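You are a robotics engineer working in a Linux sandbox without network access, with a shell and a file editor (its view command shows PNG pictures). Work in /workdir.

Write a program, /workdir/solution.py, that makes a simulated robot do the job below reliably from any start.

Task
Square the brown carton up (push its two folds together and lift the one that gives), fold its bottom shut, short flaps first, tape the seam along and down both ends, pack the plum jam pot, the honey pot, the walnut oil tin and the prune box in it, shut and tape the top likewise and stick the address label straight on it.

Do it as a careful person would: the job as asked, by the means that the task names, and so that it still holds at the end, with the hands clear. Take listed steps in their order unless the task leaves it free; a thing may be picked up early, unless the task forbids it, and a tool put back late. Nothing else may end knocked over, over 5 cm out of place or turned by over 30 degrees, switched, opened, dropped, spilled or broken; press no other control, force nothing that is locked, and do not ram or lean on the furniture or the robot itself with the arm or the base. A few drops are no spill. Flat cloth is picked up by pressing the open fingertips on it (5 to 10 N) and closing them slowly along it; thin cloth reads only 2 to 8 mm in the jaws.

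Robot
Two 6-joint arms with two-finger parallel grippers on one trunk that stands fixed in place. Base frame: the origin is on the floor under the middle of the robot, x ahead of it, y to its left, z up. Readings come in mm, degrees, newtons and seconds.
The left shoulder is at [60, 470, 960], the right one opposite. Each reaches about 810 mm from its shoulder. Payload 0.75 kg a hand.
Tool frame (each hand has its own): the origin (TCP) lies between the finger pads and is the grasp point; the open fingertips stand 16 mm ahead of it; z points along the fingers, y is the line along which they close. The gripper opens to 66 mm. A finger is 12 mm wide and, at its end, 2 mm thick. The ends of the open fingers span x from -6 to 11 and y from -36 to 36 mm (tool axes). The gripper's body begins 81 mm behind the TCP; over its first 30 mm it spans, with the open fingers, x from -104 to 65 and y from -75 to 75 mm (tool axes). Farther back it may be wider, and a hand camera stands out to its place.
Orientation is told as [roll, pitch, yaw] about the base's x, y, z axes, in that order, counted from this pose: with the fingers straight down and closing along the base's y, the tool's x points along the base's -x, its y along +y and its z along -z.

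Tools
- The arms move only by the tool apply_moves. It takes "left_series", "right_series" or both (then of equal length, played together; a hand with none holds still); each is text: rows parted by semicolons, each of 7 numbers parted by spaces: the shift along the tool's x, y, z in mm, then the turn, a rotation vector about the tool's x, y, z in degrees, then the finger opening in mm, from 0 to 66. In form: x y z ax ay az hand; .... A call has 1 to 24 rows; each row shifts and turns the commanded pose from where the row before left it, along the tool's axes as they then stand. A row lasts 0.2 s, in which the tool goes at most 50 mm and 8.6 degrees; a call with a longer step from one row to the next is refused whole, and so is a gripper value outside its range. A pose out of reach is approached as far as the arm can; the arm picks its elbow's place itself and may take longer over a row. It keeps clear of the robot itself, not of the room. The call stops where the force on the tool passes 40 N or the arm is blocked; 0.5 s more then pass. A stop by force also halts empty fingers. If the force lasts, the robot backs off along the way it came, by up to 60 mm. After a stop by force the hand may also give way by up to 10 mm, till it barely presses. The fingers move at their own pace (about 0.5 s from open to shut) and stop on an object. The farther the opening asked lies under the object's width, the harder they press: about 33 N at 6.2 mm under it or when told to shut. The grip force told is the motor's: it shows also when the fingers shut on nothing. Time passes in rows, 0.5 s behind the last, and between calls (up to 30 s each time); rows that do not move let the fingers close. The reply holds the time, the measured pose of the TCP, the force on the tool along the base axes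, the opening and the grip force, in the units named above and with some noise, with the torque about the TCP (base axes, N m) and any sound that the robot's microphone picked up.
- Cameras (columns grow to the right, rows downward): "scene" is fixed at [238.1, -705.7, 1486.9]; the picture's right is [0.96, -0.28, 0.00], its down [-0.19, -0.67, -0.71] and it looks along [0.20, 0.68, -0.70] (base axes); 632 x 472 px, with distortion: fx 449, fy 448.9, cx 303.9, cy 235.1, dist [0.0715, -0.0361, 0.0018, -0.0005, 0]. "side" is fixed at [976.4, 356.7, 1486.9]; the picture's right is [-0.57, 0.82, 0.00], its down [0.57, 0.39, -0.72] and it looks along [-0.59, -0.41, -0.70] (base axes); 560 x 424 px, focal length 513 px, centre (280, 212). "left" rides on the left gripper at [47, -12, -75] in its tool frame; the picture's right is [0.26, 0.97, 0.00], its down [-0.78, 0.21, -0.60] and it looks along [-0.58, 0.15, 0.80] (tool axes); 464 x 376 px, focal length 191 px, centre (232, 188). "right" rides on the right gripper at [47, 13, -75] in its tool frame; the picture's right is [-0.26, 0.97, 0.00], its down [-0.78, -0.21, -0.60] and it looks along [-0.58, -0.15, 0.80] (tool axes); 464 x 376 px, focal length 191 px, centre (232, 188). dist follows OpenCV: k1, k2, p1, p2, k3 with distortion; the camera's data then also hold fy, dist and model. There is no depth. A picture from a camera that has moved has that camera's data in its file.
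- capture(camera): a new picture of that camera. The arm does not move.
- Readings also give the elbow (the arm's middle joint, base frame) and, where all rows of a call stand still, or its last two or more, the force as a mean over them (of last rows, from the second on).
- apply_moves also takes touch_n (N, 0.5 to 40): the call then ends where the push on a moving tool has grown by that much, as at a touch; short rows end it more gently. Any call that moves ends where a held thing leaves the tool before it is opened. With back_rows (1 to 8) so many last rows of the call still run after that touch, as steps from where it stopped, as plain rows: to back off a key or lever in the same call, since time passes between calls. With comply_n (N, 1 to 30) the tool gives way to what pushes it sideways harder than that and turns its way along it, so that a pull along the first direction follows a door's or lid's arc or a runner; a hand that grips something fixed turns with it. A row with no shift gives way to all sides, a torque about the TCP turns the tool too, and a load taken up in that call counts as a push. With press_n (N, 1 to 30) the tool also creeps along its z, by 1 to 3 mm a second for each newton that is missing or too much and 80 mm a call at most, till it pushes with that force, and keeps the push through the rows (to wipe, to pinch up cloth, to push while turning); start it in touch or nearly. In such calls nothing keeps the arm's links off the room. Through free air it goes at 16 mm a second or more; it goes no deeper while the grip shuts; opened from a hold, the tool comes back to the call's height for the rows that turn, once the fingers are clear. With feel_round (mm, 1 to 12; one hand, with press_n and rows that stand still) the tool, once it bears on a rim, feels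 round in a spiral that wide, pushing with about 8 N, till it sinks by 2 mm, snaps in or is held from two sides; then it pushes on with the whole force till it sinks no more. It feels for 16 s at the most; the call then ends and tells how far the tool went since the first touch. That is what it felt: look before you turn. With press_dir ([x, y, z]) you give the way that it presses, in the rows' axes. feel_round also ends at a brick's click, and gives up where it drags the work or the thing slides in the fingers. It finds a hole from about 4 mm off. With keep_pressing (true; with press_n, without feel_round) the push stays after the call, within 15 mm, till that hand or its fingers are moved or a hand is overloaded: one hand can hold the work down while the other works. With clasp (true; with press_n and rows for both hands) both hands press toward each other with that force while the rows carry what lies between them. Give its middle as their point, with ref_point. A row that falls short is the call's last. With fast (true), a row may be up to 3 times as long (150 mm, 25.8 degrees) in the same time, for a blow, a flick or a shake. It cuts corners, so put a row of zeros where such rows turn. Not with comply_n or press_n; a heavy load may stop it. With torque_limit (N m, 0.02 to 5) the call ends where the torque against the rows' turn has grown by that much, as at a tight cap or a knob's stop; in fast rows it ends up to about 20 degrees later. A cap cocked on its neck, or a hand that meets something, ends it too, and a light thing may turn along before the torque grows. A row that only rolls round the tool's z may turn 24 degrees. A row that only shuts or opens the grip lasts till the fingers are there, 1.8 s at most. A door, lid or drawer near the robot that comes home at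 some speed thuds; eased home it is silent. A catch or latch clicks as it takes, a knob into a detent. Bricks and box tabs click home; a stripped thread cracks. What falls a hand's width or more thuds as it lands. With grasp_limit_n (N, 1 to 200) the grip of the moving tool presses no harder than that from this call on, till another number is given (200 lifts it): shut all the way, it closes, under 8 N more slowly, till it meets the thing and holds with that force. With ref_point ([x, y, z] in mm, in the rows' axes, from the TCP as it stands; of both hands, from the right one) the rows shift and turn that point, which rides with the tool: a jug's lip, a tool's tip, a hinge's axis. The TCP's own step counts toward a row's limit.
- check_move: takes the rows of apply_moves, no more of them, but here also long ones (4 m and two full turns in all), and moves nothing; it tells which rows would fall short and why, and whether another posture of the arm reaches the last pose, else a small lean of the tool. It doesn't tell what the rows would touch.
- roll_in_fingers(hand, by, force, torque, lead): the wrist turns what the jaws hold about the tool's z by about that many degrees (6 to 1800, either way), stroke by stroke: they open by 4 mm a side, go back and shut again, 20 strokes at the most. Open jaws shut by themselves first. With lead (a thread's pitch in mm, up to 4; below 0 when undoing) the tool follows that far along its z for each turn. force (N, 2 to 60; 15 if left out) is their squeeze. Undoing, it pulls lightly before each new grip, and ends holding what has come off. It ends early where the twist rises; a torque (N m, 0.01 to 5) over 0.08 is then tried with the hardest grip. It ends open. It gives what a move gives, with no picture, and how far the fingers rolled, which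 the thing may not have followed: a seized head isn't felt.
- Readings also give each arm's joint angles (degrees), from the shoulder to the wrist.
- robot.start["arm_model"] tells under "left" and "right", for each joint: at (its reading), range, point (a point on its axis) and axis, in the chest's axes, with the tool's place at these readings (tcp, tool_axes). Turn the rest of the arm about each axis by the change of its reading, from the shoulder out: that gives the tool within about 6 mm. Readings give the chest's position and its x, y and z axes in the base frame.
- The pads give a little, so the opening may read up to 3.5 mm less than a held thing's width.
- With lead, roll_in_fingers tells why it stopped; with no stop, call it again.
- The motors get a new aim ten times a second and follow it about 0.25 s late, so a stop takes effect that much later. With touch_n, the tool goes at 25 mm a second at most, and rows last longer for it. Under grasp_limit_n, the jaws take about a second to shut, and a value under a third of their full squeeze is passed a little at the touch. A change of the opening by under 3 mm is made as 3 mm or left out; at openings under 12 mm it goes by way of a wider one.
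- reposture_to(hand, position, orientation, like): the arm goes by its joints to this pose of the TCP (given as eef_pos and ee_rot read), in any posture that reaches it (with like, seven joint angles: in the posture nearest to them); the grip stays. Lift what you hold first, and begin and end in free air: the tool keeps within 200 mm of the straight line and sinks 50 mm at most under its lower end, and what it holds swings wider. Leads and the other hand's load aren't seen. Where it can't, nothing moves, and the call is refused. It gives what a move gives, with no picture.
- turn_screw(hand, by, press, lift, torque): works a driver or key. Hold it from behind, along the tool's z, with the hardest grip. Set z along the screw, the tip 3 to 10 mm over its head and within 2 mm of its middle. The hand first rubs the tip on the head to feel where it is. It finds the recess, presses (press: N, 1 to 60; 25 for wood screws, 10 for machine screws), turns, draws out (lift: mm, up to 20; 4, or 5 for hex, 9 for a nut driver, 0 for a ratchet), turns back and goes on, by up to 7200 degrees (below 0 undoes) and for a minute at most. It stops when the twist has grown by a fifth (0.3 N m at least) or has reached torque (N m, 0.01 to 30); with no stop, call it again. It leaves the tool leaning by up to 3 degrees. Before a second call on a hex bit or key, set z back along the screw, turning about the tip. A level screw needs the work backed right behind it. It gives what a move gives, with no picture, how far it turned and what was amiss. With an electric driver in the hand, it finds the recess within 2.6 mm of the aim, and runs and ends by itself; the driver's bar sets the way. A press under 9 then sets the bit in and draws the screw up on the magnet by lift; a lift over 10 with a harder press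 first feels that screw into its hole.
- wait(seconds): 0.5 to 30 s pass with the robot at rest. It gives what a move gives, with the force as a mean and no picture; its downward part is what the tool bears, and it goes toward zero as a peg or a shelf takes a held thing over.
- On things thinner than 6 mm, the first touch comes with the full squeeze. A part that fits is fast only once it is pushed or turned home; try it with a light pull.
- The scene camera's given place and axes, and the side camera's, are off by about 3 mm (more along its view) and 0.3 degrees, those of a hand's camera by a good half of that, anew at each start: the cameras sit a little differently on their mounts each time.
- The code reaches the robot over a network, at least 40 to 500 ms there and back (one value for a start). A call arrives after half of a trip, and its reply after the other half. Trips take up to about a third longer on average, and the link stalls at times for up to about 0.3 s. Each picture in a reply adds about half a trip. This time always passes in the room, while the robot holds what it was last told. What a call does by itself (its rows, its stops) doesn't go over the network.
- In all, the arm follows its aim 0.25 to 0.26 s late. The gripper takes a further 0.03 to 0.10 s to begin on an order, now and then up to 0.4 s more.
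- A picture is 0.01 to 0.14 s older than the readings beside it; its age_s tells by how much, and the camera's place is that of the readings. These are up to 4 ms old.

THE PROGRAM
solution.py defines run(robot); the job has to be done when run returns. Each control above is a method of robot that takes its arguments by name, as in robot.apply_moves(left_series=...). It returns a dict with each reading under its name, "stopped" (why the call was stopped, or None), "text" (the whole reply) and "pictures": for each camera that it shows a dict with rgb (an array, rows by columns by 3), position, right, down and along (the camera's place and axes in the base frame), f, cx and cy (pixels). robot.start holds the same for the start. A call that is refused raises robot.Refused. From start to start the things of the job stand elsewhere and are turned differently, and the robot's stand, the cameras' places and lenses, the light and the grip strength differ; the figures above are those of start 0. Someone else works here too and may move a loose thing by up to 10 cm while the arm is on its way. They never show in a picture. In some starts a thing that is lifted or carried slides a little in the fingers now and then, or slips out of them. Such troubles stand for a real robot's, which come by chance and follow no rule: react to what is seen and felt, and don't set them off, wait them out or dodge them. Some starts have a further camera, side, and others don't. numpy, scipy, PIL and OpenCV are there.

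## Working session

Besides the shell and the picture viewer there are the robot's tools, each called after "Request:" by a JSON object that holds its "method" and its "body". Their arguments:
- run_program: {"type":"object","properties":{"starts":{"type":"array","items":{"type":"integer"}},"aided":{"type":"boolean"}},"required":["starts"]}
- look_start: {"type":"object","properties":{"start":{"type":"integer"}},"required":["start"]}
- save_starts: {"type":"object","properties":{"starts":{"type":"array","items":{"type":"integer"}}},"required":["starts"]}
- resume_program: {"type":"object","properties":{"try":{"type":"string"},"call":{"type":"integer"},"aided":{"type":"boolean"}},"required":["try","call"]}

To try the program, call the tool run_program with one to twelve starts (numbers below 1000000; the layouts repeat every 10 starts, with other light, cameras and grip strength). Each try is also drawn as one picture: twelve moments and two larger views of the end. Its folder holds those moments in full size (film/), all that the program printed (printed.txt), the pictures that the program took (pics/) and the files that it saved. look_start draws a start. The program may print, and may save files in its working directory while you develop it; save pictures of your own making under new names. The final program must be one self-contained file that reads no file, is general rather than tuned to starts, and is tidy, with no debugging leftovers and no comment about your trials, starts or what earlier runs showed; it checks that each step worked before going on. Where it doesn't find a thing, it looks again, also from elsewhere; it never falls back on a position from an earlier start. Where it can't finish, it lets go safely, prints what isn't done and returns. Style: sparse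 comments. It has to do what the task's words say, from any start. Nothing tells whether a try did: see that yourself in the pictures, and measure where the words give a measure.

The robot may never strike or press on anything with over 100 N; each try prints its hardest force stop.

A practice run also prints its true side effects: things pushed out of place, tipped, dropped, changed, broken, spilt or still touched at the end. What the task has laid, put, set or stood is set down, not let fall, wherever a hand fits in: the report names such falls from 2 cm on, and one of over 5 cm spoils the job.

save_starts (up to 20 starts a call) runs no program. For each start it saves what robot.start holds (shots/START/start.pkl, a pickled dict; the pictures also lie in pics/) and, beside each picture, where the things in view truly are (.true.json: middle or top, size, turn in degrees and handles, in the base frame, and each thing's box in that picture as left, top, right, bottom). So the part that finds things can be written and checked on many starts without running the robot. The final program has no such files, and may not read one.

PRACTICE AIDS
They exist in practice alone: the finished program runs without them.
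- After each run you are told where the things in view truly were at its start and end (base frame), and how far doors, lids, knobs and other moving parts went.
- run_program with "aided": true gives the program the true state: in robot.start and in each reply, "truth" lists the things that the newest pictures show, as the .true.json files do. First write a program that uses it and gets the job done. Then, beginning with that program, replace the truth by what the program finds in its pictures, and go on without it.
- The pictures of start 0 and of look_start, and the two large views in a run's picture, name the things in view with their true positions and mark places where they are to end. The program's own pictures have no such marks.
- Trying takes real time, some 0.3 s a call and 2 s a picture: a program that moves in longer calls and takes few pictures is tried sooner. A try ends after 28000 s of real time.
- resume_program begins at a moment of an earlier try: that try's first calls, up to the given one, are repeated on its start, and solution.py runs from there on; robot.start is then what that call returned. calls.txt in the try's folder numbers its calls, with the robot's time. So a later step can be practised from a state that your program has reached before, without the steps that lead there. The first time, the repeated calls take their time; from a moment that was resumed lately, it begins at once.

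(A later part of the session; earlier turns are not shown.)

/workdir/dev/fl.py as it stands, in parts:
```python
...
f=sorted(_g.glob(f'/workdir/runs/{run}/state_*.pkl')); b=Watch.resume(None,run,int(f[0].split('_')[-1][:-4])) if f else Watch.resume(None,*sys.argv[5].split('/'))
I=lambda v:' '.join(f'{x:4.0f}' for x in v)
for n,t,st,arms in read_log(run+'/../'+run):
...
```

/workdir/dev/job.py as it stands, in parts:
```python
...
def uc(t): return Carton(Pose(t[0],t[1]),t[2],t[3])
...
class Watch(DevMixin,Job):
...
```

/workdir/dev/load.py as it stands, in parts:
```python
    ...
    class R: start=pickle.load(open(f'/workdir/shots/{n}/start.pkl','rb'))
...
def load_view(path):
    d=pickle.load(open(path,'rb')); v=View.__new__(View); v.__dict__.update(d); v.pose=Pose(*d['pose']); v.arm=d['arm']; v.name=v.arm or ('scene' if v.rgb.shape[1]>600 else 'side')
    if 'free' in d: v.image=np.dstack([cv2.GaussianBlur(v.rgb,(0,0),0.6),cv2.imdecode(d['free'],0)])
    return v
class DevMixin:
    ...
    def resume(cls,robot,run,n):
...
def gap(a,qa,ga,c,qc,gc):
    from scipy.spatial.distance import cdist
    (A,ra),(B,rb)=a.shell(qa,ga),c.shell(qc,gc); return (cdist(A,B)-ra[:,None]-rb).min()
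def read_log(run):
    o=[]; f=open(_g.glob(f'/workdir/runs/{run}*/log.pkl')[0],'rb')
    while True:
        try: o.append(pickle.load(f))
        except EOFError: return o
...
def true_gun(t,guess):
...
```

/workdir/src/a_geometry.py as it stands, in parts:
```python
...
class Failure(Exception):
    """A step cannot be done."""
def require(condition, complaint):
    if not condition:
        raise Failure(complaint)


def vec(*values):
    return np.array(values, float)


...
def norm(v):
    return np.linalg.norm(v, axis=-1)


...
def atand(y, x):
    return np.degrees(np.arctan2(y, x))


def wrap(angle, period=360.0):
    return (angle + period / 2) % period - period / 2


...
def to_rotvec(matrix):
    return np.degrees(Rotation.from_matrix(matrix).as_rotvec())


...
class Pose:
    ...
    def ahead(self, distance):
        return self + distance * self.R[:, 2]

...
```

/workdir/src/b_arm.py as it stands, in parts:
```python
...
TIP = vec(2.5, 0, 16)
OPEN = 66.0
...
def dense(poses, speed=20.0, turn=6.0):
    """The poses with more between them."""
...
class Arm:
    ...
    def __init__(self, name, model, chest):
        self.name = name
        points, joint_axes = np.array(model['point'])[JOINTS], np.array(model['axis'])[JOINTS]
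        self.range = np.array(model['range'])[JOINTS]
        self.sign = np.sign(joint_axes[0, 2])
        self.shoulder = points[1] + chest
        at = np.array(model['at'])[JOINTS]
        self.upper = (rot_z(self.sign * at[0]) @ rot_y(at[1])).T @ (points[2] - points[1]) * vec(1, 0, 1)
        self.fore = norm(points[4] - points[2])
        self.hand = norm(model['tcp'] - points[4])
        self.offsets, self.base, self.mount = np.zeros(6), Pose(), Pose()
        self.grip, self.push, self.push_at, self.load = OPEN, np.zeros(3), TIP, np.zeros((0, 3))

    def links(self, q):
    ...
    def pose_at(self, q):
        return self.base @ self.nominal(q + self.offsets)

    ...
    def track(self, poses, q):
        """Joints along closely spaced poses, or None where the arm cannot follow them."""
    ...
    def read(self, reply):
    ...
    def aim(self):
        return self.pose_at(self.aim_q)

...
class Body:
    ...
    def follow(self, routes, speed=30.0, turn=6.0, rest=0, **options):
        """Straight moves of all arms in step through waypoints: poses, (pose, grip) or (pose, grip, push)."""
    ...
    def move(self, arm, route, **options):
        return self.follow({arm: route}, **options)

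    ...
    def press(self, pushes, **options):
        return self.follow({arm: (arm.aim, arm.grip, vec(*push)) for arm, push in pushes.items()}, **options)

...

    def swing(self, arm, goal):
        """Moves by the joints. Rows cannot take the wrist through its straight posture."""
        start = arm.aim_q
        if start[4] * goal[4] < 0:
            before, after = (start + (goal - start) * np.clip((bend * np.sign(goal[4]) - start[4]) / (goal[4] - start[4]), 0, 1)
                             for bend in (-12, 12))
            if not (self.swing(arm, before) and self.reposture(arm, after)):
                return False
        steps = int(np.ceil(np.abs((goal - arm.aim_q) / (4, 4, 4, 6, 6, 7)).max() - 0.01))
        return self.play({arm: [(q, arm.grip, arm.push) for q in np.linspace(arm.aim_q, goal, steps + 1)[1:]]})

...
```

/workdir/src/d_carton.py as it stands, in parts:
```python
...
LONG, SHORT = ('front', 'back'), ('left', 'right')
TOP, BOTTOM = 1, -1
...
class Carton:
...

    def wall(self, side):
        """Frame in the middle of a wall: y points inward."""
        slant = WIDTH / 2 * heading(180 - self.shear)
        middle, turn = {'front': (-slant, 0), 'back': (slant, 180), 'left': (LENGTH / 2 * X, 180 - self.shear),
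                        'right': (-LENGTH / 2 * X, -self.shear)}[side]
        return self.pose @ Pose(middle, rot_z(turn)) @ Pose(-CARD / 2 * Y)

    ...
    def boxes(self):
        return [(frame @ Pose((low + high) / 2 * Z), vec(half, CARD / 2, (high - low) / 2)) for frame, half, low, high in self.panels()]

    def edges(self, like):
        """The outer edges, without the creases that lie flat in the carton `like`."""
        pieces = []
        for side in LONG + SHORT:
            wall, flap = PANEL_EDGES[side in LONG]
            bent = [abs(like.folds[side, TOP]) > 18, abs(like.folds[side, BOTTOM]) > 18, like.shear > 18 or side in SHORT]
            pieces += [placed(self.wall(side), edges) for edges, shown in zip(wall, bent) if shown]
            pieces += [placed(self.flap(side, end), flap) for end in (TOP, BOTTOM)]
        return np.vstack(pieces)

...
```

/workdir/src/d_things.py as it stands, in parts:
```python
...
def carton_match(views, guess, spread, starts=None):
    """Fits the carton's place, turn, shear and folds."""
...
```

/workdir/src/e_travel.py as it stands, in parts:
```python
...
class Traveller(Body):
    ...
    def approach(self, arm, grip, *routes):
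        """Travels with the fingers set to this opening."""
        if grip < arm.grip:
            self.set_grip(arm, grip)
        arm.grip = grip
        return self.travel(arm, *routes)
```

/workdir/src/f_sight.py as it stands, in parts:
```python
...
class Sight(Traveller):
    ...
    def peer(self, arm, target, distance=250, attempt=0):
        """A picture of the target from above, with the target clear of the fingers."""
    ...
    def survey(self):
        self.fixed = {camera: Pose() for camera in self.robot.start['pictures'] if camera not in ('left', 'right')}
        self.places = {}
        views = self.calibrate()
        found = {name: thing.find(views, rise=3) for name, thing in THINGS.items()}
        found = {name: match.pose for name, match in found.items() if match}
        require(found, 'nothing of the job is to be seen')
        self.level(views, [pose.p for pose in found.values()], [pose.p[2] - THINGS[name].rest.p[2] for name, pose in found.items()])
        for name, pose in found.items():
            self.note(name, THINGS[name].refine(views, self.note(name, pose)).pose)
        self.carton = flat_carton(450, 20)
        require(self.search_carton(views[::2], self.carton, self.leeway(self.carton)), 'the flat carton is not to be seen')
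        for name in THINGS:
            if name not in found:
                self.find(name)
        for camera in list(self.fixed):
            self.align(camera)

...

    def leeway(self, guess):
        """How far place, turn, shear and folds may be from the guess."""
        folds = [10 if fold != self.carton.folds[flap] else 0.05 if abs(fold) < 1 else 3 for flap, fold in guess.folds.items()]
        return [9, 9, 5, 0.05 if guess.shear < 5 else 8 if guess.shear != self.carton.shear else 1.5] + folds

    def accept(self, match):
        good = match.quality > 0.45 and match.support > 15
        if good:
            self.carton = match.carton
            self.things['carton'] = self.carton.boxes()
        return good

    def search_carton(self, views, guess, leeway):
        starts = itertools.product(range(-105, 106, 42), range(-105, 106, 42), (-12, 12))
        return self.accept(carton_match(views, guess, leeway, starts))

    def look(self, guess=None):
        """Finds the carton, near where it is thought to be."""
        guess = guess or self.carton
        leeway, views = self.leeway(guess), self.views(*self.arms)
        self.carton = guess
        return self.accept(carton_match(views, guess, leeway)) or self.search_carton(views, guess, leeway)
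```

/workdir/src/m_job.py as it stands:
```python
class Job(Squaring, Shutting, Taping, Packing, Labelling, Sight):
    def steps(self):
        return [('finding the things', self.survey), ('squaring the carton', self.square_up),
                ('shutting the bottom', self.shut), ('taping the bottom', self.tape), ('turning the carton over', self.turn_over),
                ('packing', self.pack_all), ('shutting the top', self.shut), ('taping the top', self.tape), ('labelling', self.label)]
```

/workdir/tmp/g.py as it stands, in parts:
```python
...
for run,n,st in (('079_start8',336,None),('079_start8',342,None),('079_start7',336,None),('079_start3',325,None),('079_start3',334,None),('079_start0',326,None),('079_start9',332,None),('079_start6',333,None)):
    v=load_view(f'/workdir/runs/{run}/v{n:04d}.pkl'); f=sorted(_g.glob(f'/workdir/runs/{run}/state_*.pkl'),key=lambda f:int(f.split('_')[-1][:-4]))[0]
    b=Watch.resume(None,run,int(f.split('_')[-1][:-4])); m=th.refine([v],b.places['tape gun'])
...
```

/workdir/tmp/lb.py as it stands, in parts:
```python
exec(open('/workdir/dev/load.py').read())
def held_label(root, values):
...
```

View /workdir/tmp/a.png

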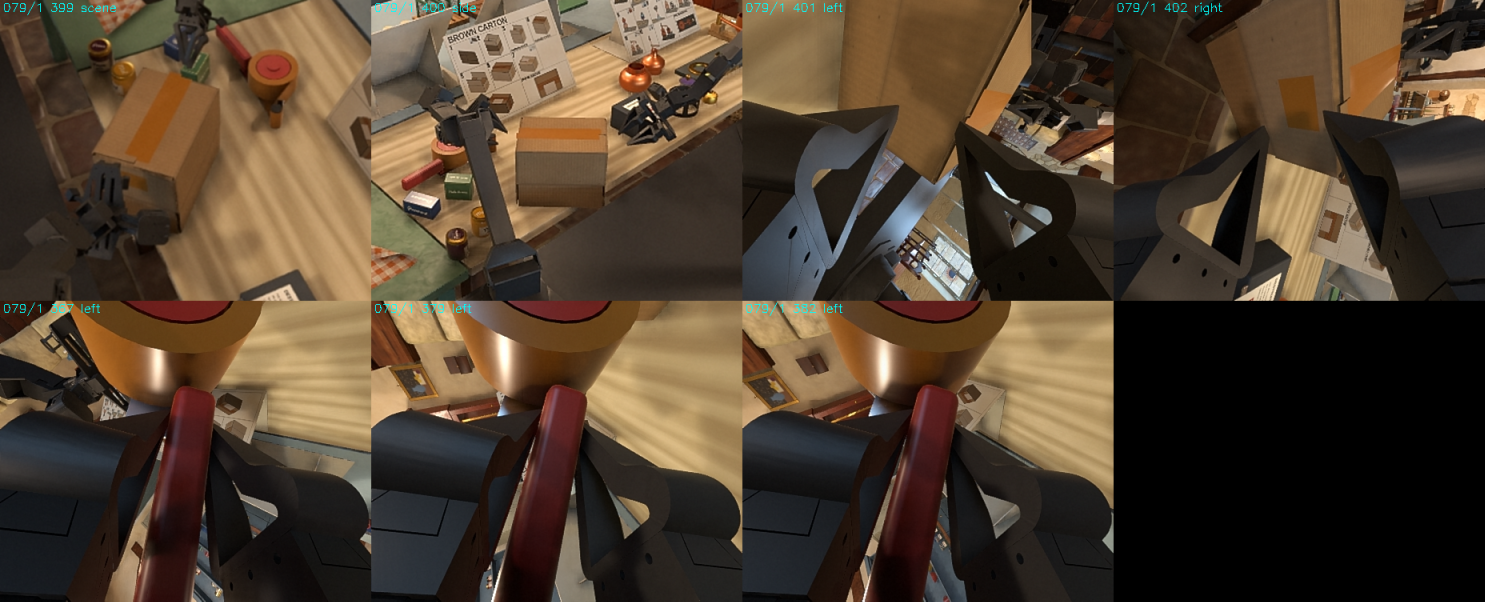

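```bash
cd /workdir && cat > tmp/rl.py <<'E'
exec(open('/workdir/dev/load.py').read())
I=lambda v:' '.join(f'{x:4.0f}' for x in v)
for run in sys.argv[1:]:
    run,_,k=run.partition(':'); k=int(k or 0)
    L=open(f'/workdir/runs/{run}/dev.txt').read().split('\n'); H=[int(l.split()[0][1:]) for l in L if l.startswith('H')][5*k:5*k+5]
    st=[int(l.split()[-1]) for l in L if l.startswith('MARK') and 'shutting' in l][k]
    b=Watch.resume(None,run,st); top=b.top; A=b.left; holds=[]
    for n in H:
        d=pickle.load(open(f'/workdir/runs/{run}/v{n:04d}.pkl','rb')); P=Pose(*d['tools'][0][:2]); g=b.gauge@true_gun(d['truth'],b.gauge.inv@P@USUAL_HOLD.inv); holds.append(g.inv@P)
        G=top.inv@g; c=d['truth'].get('c'); print('H',n,'roller',G.p-2*Z,'slope',round(atand(G.R[2,0],G.R[0,0])),'axis',G.R[:,2]*57.3,'carton',c and (top.inv@(b.gauge@vec(*c['centre']))))
    for n,t,s_,arms in read_log(run+'/../'+run):
        if H[0]<=n<=H[-1]:
            q,aq,F,T,w=arms[0]; P=A.pose_at(q); j=max(i for i in range(5) if H[i]<=n); o=[]
            for h in holds[j:j+2]: G=top.inv@P@h.inv; o.append(I(G.p-2*Z)+f' s{atand(G.R[2,0],G.R[0,0]):4.0f}')
            G=top.inv@A.pose_at(aq)@holds[j].inv
            print(n,' | '.join(o),' aim',I(G.p-2*Z),' F',I(top.R.T@F),' q',I(q[[1,2,4]]),*[l[l.index('heard'):] for l in L if l.startswith(f'  >> {n} ') and 'heard' in l])
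E
python tmp/rl.py 079_start1 079_start3
```

```text
H 344 roller [-145.5  -24.4  -48.9] slope 96 axis [  3.6 -56.5   8.9] carton [  4.   76.3 -50.6]
H 359 roller [-71.5  -4.4  12.8] slope 90 axis [ -0.8 -57.3   2. ] carton [  3.2  74.2 -50.6]
H 367 roller [83.9 -4.9 13.2] slope 66 axis [  0.4 -57.3   1. ] carton [  3.9  73.5 -50.6]
H 379 roller [124.9  -2.7 -59.6] slope 31 axis [  1.3 -57.3  -0. ] carton [  1.8  74.2 -49.6]
H 382 roller [186.8  -6.8  44.2] slope 43 axis [  2.1 -57.3   1. ] carton [  4.6  72.7 -50.6]
345 -133   -0  -61 s  97 | -136   -7  -64 s  96  aim -138    0  -58  F   11   14   -9  q   28   64   60
346 -134    2  -61 s  97 | -136   -4  -64 s  96  aim -138    1  -56  F    4    5  -10  q   28   64   60
347 -134    2  -59 s  97 | -136   -4  -62 s  96  aim -139    1  -53  F    7    9  -10  q   28   63   60
348 -126    3  -58 s  96 | -128   -3  -61 s  95  aim -123    1  -51  F  -16  -18   -0  q   26   66   59
349 -119    3  -57 s  96 | -122   -3  -60 s  95  aim -110   -1  -51  F  -17  -16   -3  q   25   68   57
350 -110    2  -57 s  96 | -113   -4  -60 s  95  aim -106   -2  -52  F  -15  -14   -3  q   25   69   57
351 -108   -2  -36 s  96 | -111   -9  -39 s  96  aim -107   -3  -32  F   -4    0  -11  q   25   65   60 heard: rip']
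352 -108   -4  -14 s  96 | -110  -10  -17 s  95  aim -108   -1  -13  F    4   10  -11  q   25   61   63
353 -108   -3    1 s  96 | -111  -10   -2 s  95  aim -110    0   -0  F    8   13  -10  q   25   58   66
354  -88  -11   18 s  96 |  -90  -17   15 s  95  aim -112    1   12  F   -6   -9   -6  q   23   58   66
355  -97   -5   23 s  93 | -100  -11   20 s  93  aim -120    6   20  F  -13  -21    3  q   22   58   66
356  -94    1   21 s  93 |  -96   -5   18 s  92  aim -113    8   23  F  -13  -20    2  q   21   59   66
357  -74    2   15 s  92 |  -76   -4   12 s  91  aim -100    7   18  F  -11  -17    6  q   18   65   62
358  -69    2   16 s  91 |  -72   -4   13 s  90  aim  -90    6   16  F   -9  -15   10  q   16   67   61 heard: snap, rip']
360  -70   -3   13 s  90 |  -71   -4   12 s  90  aim  -93   -1   14  F   -2   -2   -1  q   16   67   61 heard: rip']
361  -46   -2   13 s  87 |  -48   -2   12 s  86  aim  -62    1   15  F   -8  -15    9  q   13   70   58 heard: rip']
362  -20   -2   13 s  87 |  -21   -2   12 s  86  aim  -34   -1   15  F   -6  -14    8  q   12   73   57 heard: rip']
363    6   -3   14 s  86 |    5   -3   12 s  86  aim   -8   -1   15  F   -5  -14    7  q   10   75   56 heard: rip']
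364   38   -3   13 s  82 |   37   -3   12 s  81  aim   22   -2   15  F   -2  -14    8  q    8   78   54 heard: rip']
365   65   -4   14 s  73 |   63   -4   13 s  73  aim   52   -2   15  F   -1   -4    9  q    7   80   54 heard: rip']
366   85   -5   14 s  66 |   84   -5   13 s  66  aim   77   -3   15  F   -4   12   -1  q    9   79   57 heard: rip']
368   84   -4   12 s  66 |   93   -4   10 s  69  aim   76   -3   14  F   -3   10   -0  q    9   79   57
369   84   -5   13 s  66 |   93   -5   11 s  69  aim   76   -3   14  F   -3    9   -1  q    9   79   57
370   84   -5   13 s  66 |   93   -5   11 s  69  aim   76   -3   14  F   -2    8   -0  q    9   79   57
371   84   -4   12 s  66 |   93   -4   10 s  69  aim   76   -3   14  F   -3    8   -0  q   10   79   57
372  103   -4   12 s  60 |  112   -4    9 s  63  aim   93   -4   17  F   -6   11   -5  q   11   79   60 heard: rip']
373  119   -1    9 s  50 |  127   -1    4 s  53  aim  106   -3   19  F   -8   14   -8  q   17   77   67
374  129   -3    9 s  40 |  136   -3    3 s  43  aim  117   -5   16  F   -8   12   -7  q   24   74   74
375  126   -4   -2 s  31 |  132   -4   -9 s  34  aim  120   -5    4  F   -8   10   -4  q   30   74   77
376  122   -3  -19 s  29 |  127   -3  -26 s  32  aim  117   -5  -12  F    3   -1    1  q   32   76   77
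377  120   -2  -36 s  29 |  125   -2  -43 s  31  aim  117   -5  -31  F    4    0    1  q   33   78   76
378  119   -3  -52 s  28 |  125   -3  -60 s  31  aim  117   -5  -49  F    5    1    1  q   34   79   75
380  186   -7   44 s  42 |  187   -7   43 s  43  aim  188   -7   46  F   -0   -1  -10  q   30   56   82
381  186   -7   45 s  43 |  187   -7   44 s  43  aim  188   -7   46  F    1   -1   -9  q   30   56   82
H 346 roller [-149.1   -8.3  -48. ] slope 95 axis [  1.  -57.3   1. ] carton [  3.3  75.6 -51. ]
H 362 roller [-70.9   4.6  12.6] slope 91 axis [  3.1 -57.2  -0. ] carton [  3.2  74.2 -51. ]
H 370 roller [85.1 -3.6 12.6] slope 66 axis [ -0.5 -57.3   0. ] carton [  3.2  72.8 -51. ]
H 382 roller [125.2  -4.2 -59.9] slope 31 axis [  1.5 -57.3  -1. ] carton [  1.1  75.  -50. ]
H 385 roller [181.8  -1.5  45.6] slope 42 axis [  0.6 -57.3  -1. ] carton [  2.5  73.5 -51. ]
347 -137    0  -64 s  96 | -136    2  -67 s  96  aim -141    1  -59  F  -14  -16   -4  q   25   73   54
348 -136    3  -61 s  96 | -135    5  -64 s  96  aim -140    2  -54  F   -5   -6  -11  q   25   73   54
349 -137    2  -54 s  96 | -136    3  -57 s  96  aim -140    1  -51  F   -2   -3  -10  q   25   72   55
350 -137    1  -56 s  96 | -136    3  -58 s  96  aim -140    1  -53  F  -14  -18   -2  q   25   72   54
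351 -128    6  -60 s  95 | -128    8  -63 s  95  aim -123    2  -54  F  -15  -16   -3  q   22   76   52
352 -122    5  -58 s  95 | -122    6  -61 s  94  aim -111   -1  -53  F  -15  -13   -5  q   21   77   51
353 -117    2  -58 s  95 | -117    3  -61 s  94  aim -107   -3  -53  F  -17  -15   -4  q   21   78   50
354 -113   -3  -33 s  95 | -113   -1  -36 s  95  aim -106   -4  -33  F   -8   -4  -11  q   21   74   53 heard: rip']
355 -113   -3  -16 s  95 | -112   -1  -18 s  95  aim -107   -3  -16  F   -7   -4  -11  q   20   72   55
356 -113   -2   -1 s  95 | -113   -0   -4 s  95  aim -108   -2   -3  F   -7   -4  -11  q   20   69   58 heard: rip']
357  -85  -12   18 s  95 |  -85  -11   15 s  95  aim -109   -1   11  F   -2   -4  -10  q   18   68   58
358  -97   -3   22 s  93 |  -97   -2   19 s  93  aim -120    6   18  F   -3   -5  -10  q   18   68   59
359  -95    1   22 s  93 |  -95    3   20 s  92  aim -114    7   22  F  -11  -17    1  q   16   69   58
360  -74    1   15 s  92 |  -74    3   13 s  92  aim -102    7   16  F   -9  -13    4  q   14   74   54 heard: rip']
361  -71    3   15 s  91 |  -71    5   13 s  91  aim  -93    6   15  F   -4   -5    3  q   12   76   53
363  -70    5   13 s  91 |  -70    0   11 s  91  aim  -93    8   12  F   -3   -2    1  q   12   76   53 heard: rip']
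364  -47    5   13 s  87 |  -47   -1   11 s  87  aim  -62    7   13  F   -7  -11    6  q    9   80   50 heard: rip']
365  -19    3   14 s  87 |  -19   -2   12 s  87  aim  -34    6   13  F   -6  -12    5  q    8   82   48 heard: rip']
366   10    4   14 s  87 |    9   -1   12 s  87  aim   -8    6   13  F   -4  -13    6  q    6   84   47 heard: rip']
367   37    4   13 s  82 |   37   -1   12 s  82  aim   22    6   13  F   -1  -10    3  q    4   87   44 heard: rip']
368   62    4   14 s  72 |   61   -1   13 s  72  aim   52    5   13  F   -2    6    3  q    4   88   45 heard: rip']
369   86    2   14 s  66 |   85   -4   13 s  66  aim   78    4   14  F   -3    9    1  q    6   87   50 heard: rip']
371   85   -4   12 s  66 |   92   -5   10 s  69  aim   77   -1   12  F   -3    8    0  q    6   87   50
372   85   -4   12 s  66 |   93   -6   10 s  69  aim   77   -1   12  F   -3    8    1  q    6   87   50
373   85   -4   12 s  66 |   93   -6   10 s  69  aim   77   -1   12  F   -3    7    2  q    6   87   50
374   85   -4   11 s  66 |   93   -5    9 s  69  aim   77   -1   12  F   -4    6    2  q    6   87   50
375  101   -3   12 s  60 |  108   -4   10 s  62  aim   93   -1   13  F   -5   10   -2  q    8   87   54 heard: rip']
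376  121   -1    7 s  51 |  127   -3    3 s  53  aim  106   -1   15  F   -5    9   -6  q   14   84   61
377  127   -3    8 s  40 |  133   -5    3 s  43  aim  116   -2   12  F   -6    8   -5  q   20   82   68
378  126   -3   -5 s  32 |  131   -4  -11 s  35  aim  118   -3   -0  F   -2    3   -1  q   26   82   72
379  123   -0  -22 s  30 |  127   -2  -28 s  32  aim  116   -3  -16  F    3   -0    1  q   28   83   73
380  122   -2  -40 s  29 |  126   -4  -46 s  32  aim  115   -4  -34  F   -1    7   -1  q   30   85   72 heard: rip']
381  121   -3  -54 s  29 |  125   -4  -60 s  31  aim  115   -5  -51  F    6    1    2  q   31   86   71
383  182   -2   44 s  42 |  181   -1   45 s  42  aim  185   -2   45  F    3   -4  -10  q   27   64   78 heard: snap']
384  182   -2   45 s  42 |  182   -1   46 s  42  aim  185   -2   45  F    2   -5   -9  q   26   64   78
```

```bash
cd /workdir && python - <<'E'
import sys; sys.path.insert(0,'dev'); from sub import sub
sub('tmp/rl.py',("' F',I(top.R.T@F),' q',I(q[[1,2,4]])","' R',I(top.inv@(b.right.pose_at(arms[1][0])@TIP))"),("if H[0]<=n<=H[-1]:","if H[0]+2<=n<=H[1] or H[2]+4<=n<=H[3]:"),("G=top.inv@g; c=d['truth'].get('c'); print('H',n,","G=top.inv@g; c=d['truth'].get('c'); n in H[1:4:2] and print('H',n,"))
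E
python tmp/rl.py 079_start1 079_start3 079_start5 079_start4:1 079_start9:1
```

```text
H 359 roller [-71.5  -4.4  12.8] slope 90 axis [ -0.8 -57.3   2. ] carton [  3.2  74.2 -50.6]
H 379 roller [124.9  -2.7 -59.6] slope 31 axis [  1.3 -57.3  -0. ] carton [  1.8  74.2 -49.6]
346 -134    2  -61 s  97 | -136   -4  -64 s  96  aim -138    1  -56  R   68   -7    6
347 -134    2  -59 s  97 | -136   -4  -62 s  96  aim -139    1  -53  R   68   -7    6
348 -126    3  -58 s  96 | -128   -3  -61 s  95  aim -123    1  -51  R   68   -7    6
349 -119    3  -57 s  96 | -122   -3  -60 s  95  aim -110   -1  -51  R   68   -7    6
350 -110    2  -57 s  96 | -113   -4  -60 s  95  aim -106   -2  -52  R   68   -7    6
351 -108   -2  -36 s  96 | -111   -9  -39 s  96  aim -107   -3  -32  R   68   -7    6 heard: rip']
352 -108   -4  -14 s  96 | -110  -10  -17 s  95  aim -108   -1  -13  R   68   -7    6
353 -108   -3    1 s  96 | -111  -10   -2 s  95  aim -110    0   -0  R   68   -7    6
354  -88  -11   18 s  96 |  -90  -17   15 s  95  aim -112    1   12  R   68   -7    6
355  -97   -5   23 s  93 | -100  -11   20 s  93  aim -120    6   20  R   68   -7    7
356  -94    1   21 s  93 |  -96   -5   18 s  92  aim -113    8   23  R   68   -7    7
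357  -74    2   15 s  92 |  -76   -4   12 s  91  aim -100    7   18  R   68   -7    6
358  -69    2   16 s  91 |  -72   -4   13 s  90  aim  -90    6   16  R   68   -7    6 heard: snap, rip']
371   84   -4   12 s  66 |   93   -4   10 s  69  aim   76   -3   14  R  -55    0    7
372  103   -4   12 s  60 |  112   -4    9 s  63  aim   93   -4   17  R  -56    0    6 heard: rip']
373  119   -1    9 s  50 |  127   -1    4 s  53  aim  106   -3   19  R  -55    0    6
374  129   -3    9 s  40 |  136   -3    3 s  43  aim  117   -5   16  R  -55    0    7
375  126   -4   -2 s  31 |  132   -4   -9 s  34  aim  120   -5    4  R  -56    0    7
376  122   -3  -19 s  29 |  127   -3  -26 s  32  aim  117   -5  -12  R  -56   -0    7
377  120   -2  -36 s  29 |  125   -2  -43 s  31  aim  117   -5  -31  R  -56   -0    7
378  119   -3  -52 s  28 |  125   -3  -60 s  31  aim  117   -5  -49  R  -56   -0    7
H 362 roller [-70.9   4.6  12.6] slope 91 axis [  3.1 -57.2  -0. ] carton [  3.2  74.2 -51. ]
H 382 roller [125.2  -4.2 -59.9] slope 31 axis [  1.5 -57.3  -1. ] carton [  1.1  75.  -50. ]
348 -136    3  -61 s  96 | -135    5  -64 s  96  aim -140    2  -54  R   71   -2    7
349 -137    2  -54 s  96 | -136    3  -57 s  96  aim -140    1  -51  R   71   -2    7
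350 -137    1  -56 s  96 | -136    3  -58 s  96  aim -140    1  -53  R   71   -2    7
351 -128    6  -60 s  95 | -128    8  -63 s  95  aim -123    2  -54  R   71   -2    7
352 -122    5  -58 s  95 | -122    6  -61 s  94  aim -111   -1  -53  R   71   -2    7
353 -117    2  -58 s  95 | -117    3  -61 s  94  aim -107   -3  -53  R   71   -2    7
354 -113   -3  -33 s  95 | -113   -1  -36 s  95  aim -106   -4  -33  R   71   -2    7 heard: rip']
355 -113   -3  -16 s  95 | -112   -1  -18 s  95  aim -107   -3  -16  R   71   -2    7
356 -113   -2   -1 s  95 | -113   -0   -4 s  95  aim -108   -2   -3  R   71   -2    7 heard: rip']
357  -85  -12   18 s  95 |  -85  -11   15 s  95  aim -109   -1   11  R   71   -2    7
358  -97   -3   22 s  93 |  -97   -2   19 s  93  aim -120    6   18  R   71   -2    7
359  -95    1   22 s  93 |  -95    3   20 s  92  aim -114    7   22  R   71   -2    7
360  -74    1   15 s  92 |  -74    3   13 s  92  aim -102    7   16  R   71   -2    7 heard: rip']
361  -71    3   15 s  91 |  -71    5   13 s  91  aim  -93    6   15  R   71   -2    7
374   85   -4   11 s  66 |   93   -5    9 s  69  aim   77   -1   12  R  -55    1    6
375  101   -3   12 s  60 |  108   -4   10 s  62  aim   93   -1   13  R  -55    1    6 heard: rip']
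376  121   -1    7 s  51 |  127   -3    3 s  53  aim  106   -1   15  R  -55    1    6
377  127   -3    8 s  40 |  133   -5    3 s  43  aim  116   -2   12  R  -55    1    6
378  126   -3   -5 s  32 |  131   -4  -11 s  35  aim  118   -3   -0  R  -55    1    6
379  123   -0  -22 s  30 |  127   -2  -28 s  32  aim  116   -3  -16  R  -55    1    7
380  122   -2  -40 s  29 |  126   -4  -46 s  32  aim  115   -4  -34  R  -55    1    7 heard: rip']
381  121   -3  -54 s  29 |  125   -4  -60 s  31  aim  115   -5  -51  R  -55    1    7
H 360 roller [-72.1  -5.1  13.1] slope 91 axis [  0.7 -57.3   2. ] carton [  1.7  75.4 -51. ]
H 380 roller [122.9   2.9 -56.8] slope 31 axis [  0.4 -57.3  -1. ] carton [ -1.1  74.  -50. ]
347 -132   -9  -61 s  97 | -136   -4  -63 s  96  aim -139  -10  -57  R   70   -4    6
348 -131   -9  -59 s  98 | -135   -4  -61 s  96  aim -140  -10  -55  R   70   -4    6
349 -127   -9  -56 s  97 | -130   -4  -58 s  95  aim -125  -11  -54  R   70   -4    6
350 -121   -8  -56 s  96 | -125   -3  -57 s  95  aim -112  -12  -55  R   70   -4    6
351 -116  -11  -58 s  96 | -119   -6  -60 s  95  aim -106  -15  -57  R   70   -4    6
352 -113  -12  -36 s  96 | -116   -7  -38 s  95  aim -105  -16  -38  R   70   -4    7 heard: rip']
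353 -112  -13  -18 s  96 | -116   -8  -20 s  95  aim -105  -16  -20  R   70   -4    7
354 -112  -14   -5 s  96 | -116   -9   -6 s  95  aim -106  -16   -5  R   70   -4    7 heard: rip']
355  -80  -24   18 s  97 |  -83  -19   17 s  96  aim -107  -16   10  R   70   -4    7 heard: rip']
356  -92  -18   25 s  95 |  -95  -13   23 s  94  aim -119   -9   17  R   70   -3    7
357  -92  -12   23 s  94 |  -96   -7   21 s  93  aim -113   -6   19  R   70   -4    7
358  -75  -10   15 s  93 |  -78   -5   14 s  92  aim -101   -6   12  R   70   -4    7 heard: rip']
359  -68  -10   15 s  92 |  -72   -5   13 s  91  aim  -91   -7   10  R   70   -4    7
372   83    3   12 s  65 |   88    5   10 s  67  aim   77    4   10  R  -55    0    5
373   97   -0   12 s  59 |  103    1   10 s  61  aim   93   -0   11  R  -55    0    6 heard: rip']
374  116    1   11 s  49 |  121    3    7 s  51  aim  106   -0   13  R  -55    0    7
375  126    1    3 s  40 |  131    3   -1 s  42  aim  117   -2   11  R  -55    0    7
376  124    1   -6 s  31 |  128    3  -11 s  33  aim  120   -3    3  R  -55    0    7
377  121   -0  -16 s  29 |  125    1  -21 s  31  aim  117   -2  -10  R  -55    0    7
378  120    1  -36 s  29 |  124    3  -41 s  31  aim  115   -2  -31  R  -55    0    7 heard: rip']
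379  120    1  -52 s  29 |  123    3  -57 s  31  aim  115   -2  -49  R  -55    0    7
H 719 roller [-71.6   1.3  12.1] slope 90 axis [  1.8 -57.3   0. ] carton [  2.9 -77.5 -50.9]
H 739 roller [126.   -5.9 -64. ] slope 32 axis [  1.8 -57.3   0. ] carton [  2.2 -78.1 -50.9]
705 -133   -5  -60 s  97 | -138    1  -64 s  95  aim -138   -6  -55  R   70    3    8
706 -132   -7  -54 s  97 | -137   -2  -58 s  95  aim -138   -6  -52  R   70    3    8
707 -131   -7  -55 s  97 | -136   -1  -60 s  95  aim -139   -5  -54  R   70    3    8
708 -126   -1  -59 s  96 | -131    4  -63 s  94  aim -124   -5  -55  R   70    3    8
709 -121   -3  -56 s  95 | -126    3  -60 s  93  aim -111   -7  -54  R   70    3    8 heard: rip']
710 -116   -5  -57 s  95 | -121    1  -61 s  93  aim -106   -9  -55  R   70    3    8
711 -112  -10  -33 s  95 | -118   -4  -38 s  94  aim -105  -10  -36  R   70    3    8 heard: snap, rip']
712 -112   -9  -17 s  95 | -118   -4  -21 s  94  aim -105   -8  -19  R   70    3    8
713 -112   -9   -1 s  95 | -118   -3   -5 s  94  aim -106   -8   -4  R   70    3    8 heard: rip']
714  -80  -18   17 s  96 |  -85  -13   13 s  94  aim -106   -8   10  R   70    3    8
715  -93   -9   21 s  94 |  -98   -4   17 s  92  aim -118   -1   18  R   70    3    8
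716  -89   -5   21 s  94 |  -94    0   17 s  92  aim -112   -0   23  R   70    3    8
717  -72   -5   16 s  92 |  -77    0   12 s  91  aim -101   -1   18  R   70    3    8
718  -66   -4   16 s  92 |  -72    1   12 s  90  aim  -90   -1   16  R   70    3    8 heard: rip']
731   86   -5   12 s  66 |   95   -6   10 s  70  aim   74   -3   14  R  -54    0    8
732  101   -5   12 s  60 |  110   -6    9 s  63  aim   91   -5   15  R  -54    0    8 heard: rip']
733  119   -4    9 s  51 |  127   -5    5 s  54  aim  104   -6   18  R  -54    1    8
734  128   -6   10 s  40 |  135   -6    4 s  44  aim  115   -7   15  R  -54    1    8
735  124   -8    3 s  30 |  130   -8   -4 s  34  aim  118   -7    1  R  -54    1    8
736  123   -6  -22 s  29 |  130   -7  -29 s  33  aim  114   -7  -16  R  -54    1    8 heard: rip']
737  123   -6  -38 s  29 |  129   -6  -45 s  32  aim  112   -8  -34  R  -54    1    8 heard: rip']
738  120   -6  -57 s  29 |  126   -6  -64 s  32  aim  112   -9  -52  R  -54    1    8 heard: snap, rip']
H 725 roller [-73.1   1.9  12.2] slope 90 axis [  0.2 -57.3  -0. ] carton [  2.4 -76.  -51. ]
H 745 roller [126.2  -0.2 -62.9] slope 32 axis [  0.4 -57.3  -1. ] carton [  2.4 -76.  -51. ]
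712 -136    7  -64 s  97 | -137    2  -66 s  96  aim -142    5  -56  R   69   10    5
713 -138    6  -59 s  97 | -139    2  -61 s  96  aim -142    4  -53  R   69   10    5
714 -129    6  -58 s  95 | -130    2  -60 s  95  aim -125    4  -53  R   69   10    5
715 -123    9  -58 s  95 | -125    4  -59 s  94  aim -114    3  -54  R   69   10    5 heard: rip']
716 -118    4  -58 s  95 | -120   -1  -60 s  94  aim -110   -0  -56  R   69   10    5
717 -116    1  -38 s  95 | -118   -3  -39 s  94  aim -110   -0  -38  R   69   10    5 heard: snap, rip']
718 -116    0  -20 s  95 | -117   -4  -22 s  94  aim -110    1  -20  R   69   10    5
719 -117    2   -4 s  95 | -118   -2   -6 s  94  aim -111    3   -5  R   69   10    5 heard: rip']
720  -93   -8   16 s  95 |  -94  -13   15 s  95  aim -112    3    9  R   69   10    5 heard: rip']
721  -95   -2   19 s  93 |  -97   -6   17 s  93  aim -119    9   17  R   70   10    5
722  -96    4   18 s  93 |  -97   -0   16 s  92  aim -115   12   21  R   70   10    5
723  -77    6   14 s  91 |  -79    1   13 s  91  aim -103   12   17  R   70   10    5 heard: rip']
724  -72    6   14 s  91 |  -73    2   12 s  90  aim  -94   11   15  R   70   10    5
737   91    2   13 s  67 |  100    0   10 s  70  aim   77    4   14  R  -55   -2    6
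738   97    1   13 s  60 |  106   -1    9 s  63  aim   90    2   16  R  -55   -2    5 heard: rip']
739  118    3   11 s  51 |  126    1    6 s  54  aim  104    3   18  R  -55   -2    6
740  124    3    9 s  40 |  131    1    2 s  43  aim  115    2   16  R  -55   -2    6
741  126    2    1 s  31 |  131    1   -7 s  34  aim  119    2    4  R  -55   -1    6
742  123    3  -19 s  29 |  129    1  -27 s  32  aim  115    1  -12  R  -55   -1    6 heard: rip']
743  122    1  -36 s  29 |  128   -1  -44 s  32  aim  111    1  -31  R  -55   -1    5 heard: rip']
744  121    1  -55 s  29 |  126   -0  -63 s  32  aim  111    1  -49  R  -55   -1    5 heard: snap, rip']
```

```bash
cd /workdir && cp -r src old/src_083b && python - <<'E'
import sys; sys.path.insert(0,'dev'); from sub import sub
sub('src/a_geometry.py',("def vec(*values):","""def persist(attempt, complaint, tries=3):
    require(any(attempt() for _ in range(tries)), complaint)


def vec(*values):"""))
sub('src/b_arm.py',("""    def swing(self, arm, goal):""","""    def back_off(self, arm):
        \"\"\"Takes a hand up and off what it touches, by the first way that the arm can follow.\"\"\"
        for back, up in ((50, 70), (20, 70), (60, 30), (0, 50), (50, 0)):
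            route = [arm.aim + min(up, 25) * Z, arm.aim.ahead(-back) + up * Z]
            if arm.track(dense([arm.aim, *route]), arm.aim_q):
                return self.move(arm, [(route[0], arm.grip, 0 * Z), route[1]], speed=15)
        return self.press({arm: 0 * Z})

    def swing(self, arm, goal):"""),
("        self.grip, self.push, self.push_at, self.load = OPEN, np.zeros(3), TIP, np.zeros((0, 3))\n","""        self.grip = OPEN
        self.unload()

    def unload(self):
        self.push_at, self.load = TIP, np.zeros((0, 3))
"""))
s=open('src/f_sight.py').read(); s=s[:s.index("    def leeway(self, guess):")]+'''    def leeway(self, guess):
        """How far place, turn, shear and folds may be from the guess."""
        folds = [0.05 if abs(wrap(fold, 90)) < 0.5 else 10 if fold != self.carton.folds[flap] else 3 for flap, fold in guess.folds.items()]
        return [9, 9, 5, 0.05 if guess.shear < 5 else 8 if guess.shear != self.carton.shear else 1.5] + folds

    def assume(self, carton):
        self.carton, self.things['carton'] = carton, carton.boxes()

    def accept(self, match, enough=0.45):
        good = match.quality > enough and match.support > 15
        if good:
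            self.assume(match.carton)
        return good

    def search_carton(self, views, guess):
        starts = itertools.product(range(-105, 106, 42), range(-105, 106, 42), (-12, 12))
        return carton_match(views, guess, self.leeway(guess), starts)

    def look(self, guess=None):
        """Finds the carton, near where it is thought to be. If it is not seen, the guess stands."""
        guess, self.pictures = guess or self.carton, self.views(*self.arms)
        near = carton_match(self.pictures, guess, self.leeway(guess))
        if self.accept(near):
            return True
        wide = self.search_carton(self.pictures, guess)
        self.assume(guess)
        return self.accept(wide, 0.45) or self.accept(near, 0.33 if near.quality > wide.quality - 0.02 else 0.42)

    def look_again(self, *guesses):
        """Looks for the carton, in any of these states, from other sides."""
        for attempt in range(3):
            self.pictures = [self.peer(self.left, self.carton.pose.p + 40 * Z, 280, attempt), *self.views(self.right)]
            if self.accept(max((self.search_carton(self.pictures, guess) for guess in guesses), key=lambda match: match.quality)):
                return
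        raise Failure('the carton is not to be seen')

    def come_to(self, plan):
        """Takes the hands to plan(), {arm: (grip, route)}, and does so anew if the carton turns out to be elsewhere."""
        for attempt in range(3):
            before = self.carton.pose
            for arm, (grip, route) in plan().items():
                self.approach(arm, grip, route)
            if not self.look() and not attempt:
                self.look_again(self.carton)
            elif before.gap(self.carton.pose)[0] < 15:
                return
'''
open('src/f_sight.py','w').write(s)
sub('src/f_sight.py',("""        require(self.search_carton(views[::2], self.carton, self.leeway(self.carton)), 'the flat carton is not to be seen')
""","""        if not self.accept(self.search_carton(views[::2], self.carton)):
            self.look_again(self.carton)
"""))
E
cat > tmp/lq.py <<'E'
exec(open('/workdir/dev/load.py').read())
class S(Sight):
    def __init__(s): s.things={}; s.arms=[]
    def views(s): return s.V
    def accept(s,m,*a): s.ms.append(m); return super().accept(m,*a)
out=[]
for run in sys.argv[2:]:
  for f in sorted(_g.glob(f'/workdir/runs/079_start{run}/look*.pkl')):
    d=pickle.load(open(f,'rb'))
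    if not d['true'] or d['where'].startswith(('hold_flat','take_flap','turn_over:32')): continue
    s=S(); s.V=[v for k in d['views'] for v in [load_view(f'/workdir/runs/079_start{run}/v{k:04d}.pkl')] if v.name!='side']; s.ms=[]
    snap=lambda c:c.but(folds={k:90.0*round(v/90) for k,v in c.folds.items() if abs(wrap(v,90))<10})
    s.carton=snap(uc(d['before'])); ok=s.look(snap(uc(d['guess']))); t=uc(d['true'])
    out.append((d['where'],t.pose.R[2,2]>0.5,run,f[-8:-4],ok,[m.quality for m in s.ms],norm((s.carton.pose.p-t.pose.p)[:2]),to_rotvec(s.carton.pose.R@t.pose.R.T)[2],s.carton.shear-t.shear))
pickle.dump(out,open(f'/workdir/tmp/lq{sys.argv[1]}.pkl','wb'))
E
(OMP_NUM_THREADS=1 python tmp/lq.py a 0 1 2 3 4 & OMP_NUM_THREADS=1 python tmp/lq.py b 5 6 7 8 9; wait); python - <<'E'
import pickle,numpy as np,collections
o=pickle.load(open('/workdir/tmp/lqa.pkl','rb'))+pickle.load(open('/workdir/tmp/lqb.pkl','rb'))
g=collections.defaultdict(list)
for w,top,run,n,ok,q,e,y,sh in o:
    g[w,bool(top)].append((q[0],e,abs(y),abs(sh)))
    if not ok or len(q)>1 or e>6: print('  ',w,run,n,ok,np.round(q,2),round(e,1),round(y,1))
for k,v in g.items(): a=np.array(v); print(k,len(a),'q',a[:,0].min().round(2),np.median(a[:,0]).round(2),'e',np.median(a[:,1]).round(1),a[:,1].max().round(1),'yaw',a[:,2].max().round(1),'sh',a[:,3].max().round(1))
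E
```

```text
   fold_long_flaps:117 1 0309 True [0.45 0.43 0.45] 1.9 1.3
   fold_long_flaps:112 2 0287 True [0.44 0.45 0.44] 0.5 0.8
   fold_long_flaps:117 2 0308 False [0.18 0.27 0.18] 61.4 -0.9
   fold_long_flaps:123 2 0320 False [0.26 0.28 0.26] 51.2 -43.7
   fold_long_flaps:117 3 0307 True [0.36 0.31 0.36] 3.5 0.9
   fold_long_flaps:117 3 0670 True [0.42 0.42 0.42] 2.9 0.1
   lay_label:30 3 0781 True [0.37 0.38 0.37] 23.6 -0.1
   lay_label:41 3 0807 True [0.43 0.44 0.43] 3.9 -1.2
   fold_long_flaps:117 4 0668 True [0.45 0.44 0.45] 0.7 0.2
   lay_label:30 4 0775 True [0.43 0.39 0.43] 1.1 0.6
   lay_label:41 4 0801 True [0.41 0.4  0.41] 5.1 -1.4
   turn_over:23 6 0407 True [0.44 0.44 0.44] 1.7 -0.5
   fold_long_flaps:112 7 0660 True [0.43 0.36 0.43] 1.0 0.5
   fold_long_flaps:117 9 0314 True [0.44 0.44 0.44] 0.6 0.3
   fold_long_flaps:117 9 0676 True [0.45 0.45] 2.3 1.0
('raise_flap:93', False) 10 q 0.5 0.52 e 1.3 3.1 yaw 2.6 sh 0.0
('raise_flap:98', False) 10 q 0.61 0.64 e 0.8 1.6 yaw 0.4 sh 0.0
('open_sleeve:111', False) 10 q 0.55 0.61 e 2.0 5.9 yaw 2.0 sh 0.7
('open_sleeve:122', False) 10 q 0.64 0.69 e 1.7 3.8 yaw 0.6 sh 1.2
('stand_up:129', False) 10 q 0.59 0.67 e 1.3 2.3 yaw 1.0 sh 1.5
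('stand_up:138', False) 10 q 0.49 0.6 e 1.9 3.7 yaw 1.0 sh 1.1
('squeeze:151', False) 10 q 0.49 0.58 e 1.5 2.3 yaw 0.4 sh 1.7
('square_up:164', False) 10 q 0.52 0.63 e 1.5 2.3 yaw 0.2 sh 1.1
('fold_short_flaps:74', False) 10 q 0.53 0.63 e 1.0 1.5 yaw 0.3 sh 0.5
('fold_short_flaps:79', False) 10 q 0.48 0.59 e 0.9 1.7 yaw 0.3 sh 0.9
('fold_long_flaps:107', False) 10 q 0.52 0.59 e 1.5 4.0 yaw 0.6 sh 1.0
('fold_long_flaps:112', False) 10 q 0.44 0.58 e 0.7 1.8 yaw 1.0 sh 1.0
('fold_long_flaps:117', False) 10 q 0.18 0.47 e 1.7 61.4 yaw 1.3 sh 0.7
('fold_long_flaps:123', False) 10 q 0.26 0.57 e 1.0 51.2 yaw 43.7 sh 1.6
('turn_over:23', False) 8 q 0.44 0.52 e 1.2 2.4 yaw 0.9 sh 1.3
('spread:52', True) 10 q 0.48 0.59 e 1.0 1.7 yaw 0.6 sh 1.4
('spread:57', True) 10 q 0.47 0.55 e 1.1 2.1 yaw 0.9 sh 0.8
('pack:61', True) 20 q 0.48 0.56 e 1.0 3.7 yaw 0.5 sh 1.4
('pack:68', True) 20 q 0.49 0.56 e 0.8 3.4 yaw 1.0 sh 1.1
('fold_short_flaps:74', True) 5 q 0.46 0.54 e 1.4 2.3 yaw 0.2 sh 1.5
('fold_short_flaps:79', True) 5 q 0.46 0.55 e 1.2 1.5 yaw 0.4 sh 0.8
('fold_long_flaps:107', True) 5 q 0.53 0.55 e 1.8 3.6 yaw 0.5 sh 1.5
('fold_long_flaps:112', True) 5 q 0.43 0.52 e 1.0 3.1 yaw 0.8 sh 0.8
('fold_long_flaps:117', True) 5 q 0.42 0.45 e 2.3 2.9 yaw 1.0 sh 0.6
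('fold_long_flaps:123', True) 5 q 0.51 0.54 e 1.4 2.1 yaw 0.6 sh 1.4
('lay_label:30', True) 3 q 0.37 0.43 e 1.1 23.6 yaw 0.6 sh 0.9
('lay_label:41', True) 3 q 0.41 0.43 e 3.9 5.1 yaw 1.4 sh 1.0
```

```bash
cd /workdir && python - <<'E'
import sys; sys.path.insert(0,'dev'); from sub import sub
sub('src/d_carton.py',("""        \"\"\"The outer edges, without the creases that lie flat in the carton `like`.\"\"\"""","""        \"\"\"The outer edges, without the creases that lie flat and the flaps that are shut in the carton `like`.\"\"\""""),
("for end in (TOP, BOTTOM)]\n        return np.vstack(pieces)","for end in (TOP, BOTTOM) if not like.is_shut(end)]\n        return np.vstack(pieces)"),
("    def wall(self, side):","""    def is_shut(self, end):
        return all(self.folds[side, end] > 80 for side in LONG + SHORT)

    def wall(self, side):"""))
sub('src/f_sight.py',("""        self.assume(guess)
        return self.accept(wide, 0.45) or self.accept(near, 0.33 if near.quality > wide.quality - 0.02 else 0.42)""",
"""        self.assume(guess)
        return self.accept(wide) or norm(near.carton.pose.p - guess.pose.p) < 12 and self.accept(near, max(0.33, wide.quality - 0.03))"""))
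E
cat > tmp/lq2.py <<'E'
import pickle,numpy as np,collections
o=pickle.load(open('/workdir/tmp/lqa.pkl','rb'))+pickle.load(open('/workdir/tmp/lqb.pkl','rb'))
g=collections.defaultdict(list)
for w,top,run,n,ok,q,e,y,sh in o:
    g[w,bool(top)].append((q[0],e,abs(y),abs(sh)))
    if not ok or len(q)>1 or e>6: print('  ',w,run,n,ok,np.round(q,2),round(e,1),round(y,1))
for k,v in g.items():
    a=np.array(v)
    if k[1] or k[0][-3:] in('117','123',':23'): print(k,len(a),'q',a[:,0].min().round(2),np.median(a[:,0]).round(2),'e',np.median(a[:,1]).round(1),a[:,1].max().round(1),'yaw',a[:,2].max().round(1),'sh',a[:,3].max().round(1))
E
sed -i "s/('hold_flat','take_flap','turn_over:32')/('hold_flat','take_flap','turn_over:32','raise','open','stand','squ')/" tmp/lq.py
(OMP_NUM_THREADS=1 python tmp/lq.py a 0 1 2 3 4 & OMP_NUM_THREADS=1 python tmp/lq.py b 5 6 7 8 9; wait); python tmp/lq2.py
```

```text
   fold_long_flaps:117 0 0308 True [0.51] 6.0 0.1
   fold_long_flaps:117 1 0309 True [0.37 0.28 0.37] 3.4 0.3
   fold_long_flaps:112 2 0287 False [0.44 0.45] 27.7 3.2
   fold_long_flaps:117 2 0308 False [0.18 0.27 0.18] 61.4 -0.9
   fold_long_flaps:123 2 0320 False [0.26 0.28 0.26] 51.2 -43.7
   fold_long_flaps:117 3 0307 True [0.35 0.26 0.35] 5.2 2.5
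   fold_long_flaps:117 3 0670 True [0.39 0.36 0.39] 8.4 1.9
   fold_long_flaps:123 6 0327 True [0.44 0.44 0.44] 4.0 1.0
   fold_long_flaps:117 7 0311 True [0.49] 9.1 1.7
   fold_short_flaps:79 7 0625 True [0.45 0.45] 1.4 -0.5
   fold_long_flaps:117 9 0314 True [0.48] 9.1 0.7
('fold_long_flaps:117', False) 10 q 0.18 0.48 e 5.5 61.4 yaw 2.5 sh 1.4
('fold_long_flaps:123', False) 10 q 0.26 0.55 e 1.4 51.2 yaw 43.7 sh 1.6
('turn_over:23', False) 8 q 0.52 0.65 e 1.6 2.8 yaw 0.7 sh 1.1
('spread:52', True) 10 q 0.46 0.55 e 1.5 3.1 yaw 0.6 sh 1.3
('spread:57', True) 10 q 0.48 0.55 e 1.2 2.4 yaw 1.0 sh 1.7
('pack:61', True) 20 q 0.51 0.58 e 0.9 3.5 yaw 0.5 sh 1.6
('pack:68', True) 20 q 0.51 0.58 e 1.0 3.2 yaw 1.0 sh 1.4
('fold_short_flaps:74', True) 5 q 0.46 0.57 e 1.4 2.2 yaw 0.3 sh 1.4
('fold_short_flaps:79', True) 5 q 0.45 0.56 e 1.1 1.4 yaw 0.6 sh 0.7
('fold_long_flaps:107', True) 5 q 0.52 0.56 e 1.8 5.1 yaw 0.9 sh 1.5
('fold_long_flaps:112', True) 5 q 0.45 0.53 e 0.8 3.2 yaw 0.8 sh 0.7
('fold_long_flaps:117', True) 5 q 0.39 0.49 e 3.7 8.4 yaw 1.9 sh 0.9
('fold_long_flaps:123', True) 5 q 0.49 0.54 e 1.2 2.2 yaw 0.7 sh 1.3
('lay_label:30', True) 3 q 0.59 0.61 e 1.1 1.7 yaw 0.7 sh 0.5
('lay_label:41', True) 3 q 0.57 0.6 e 2.9 2.9 yaw 1.0 sh 0.6
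```

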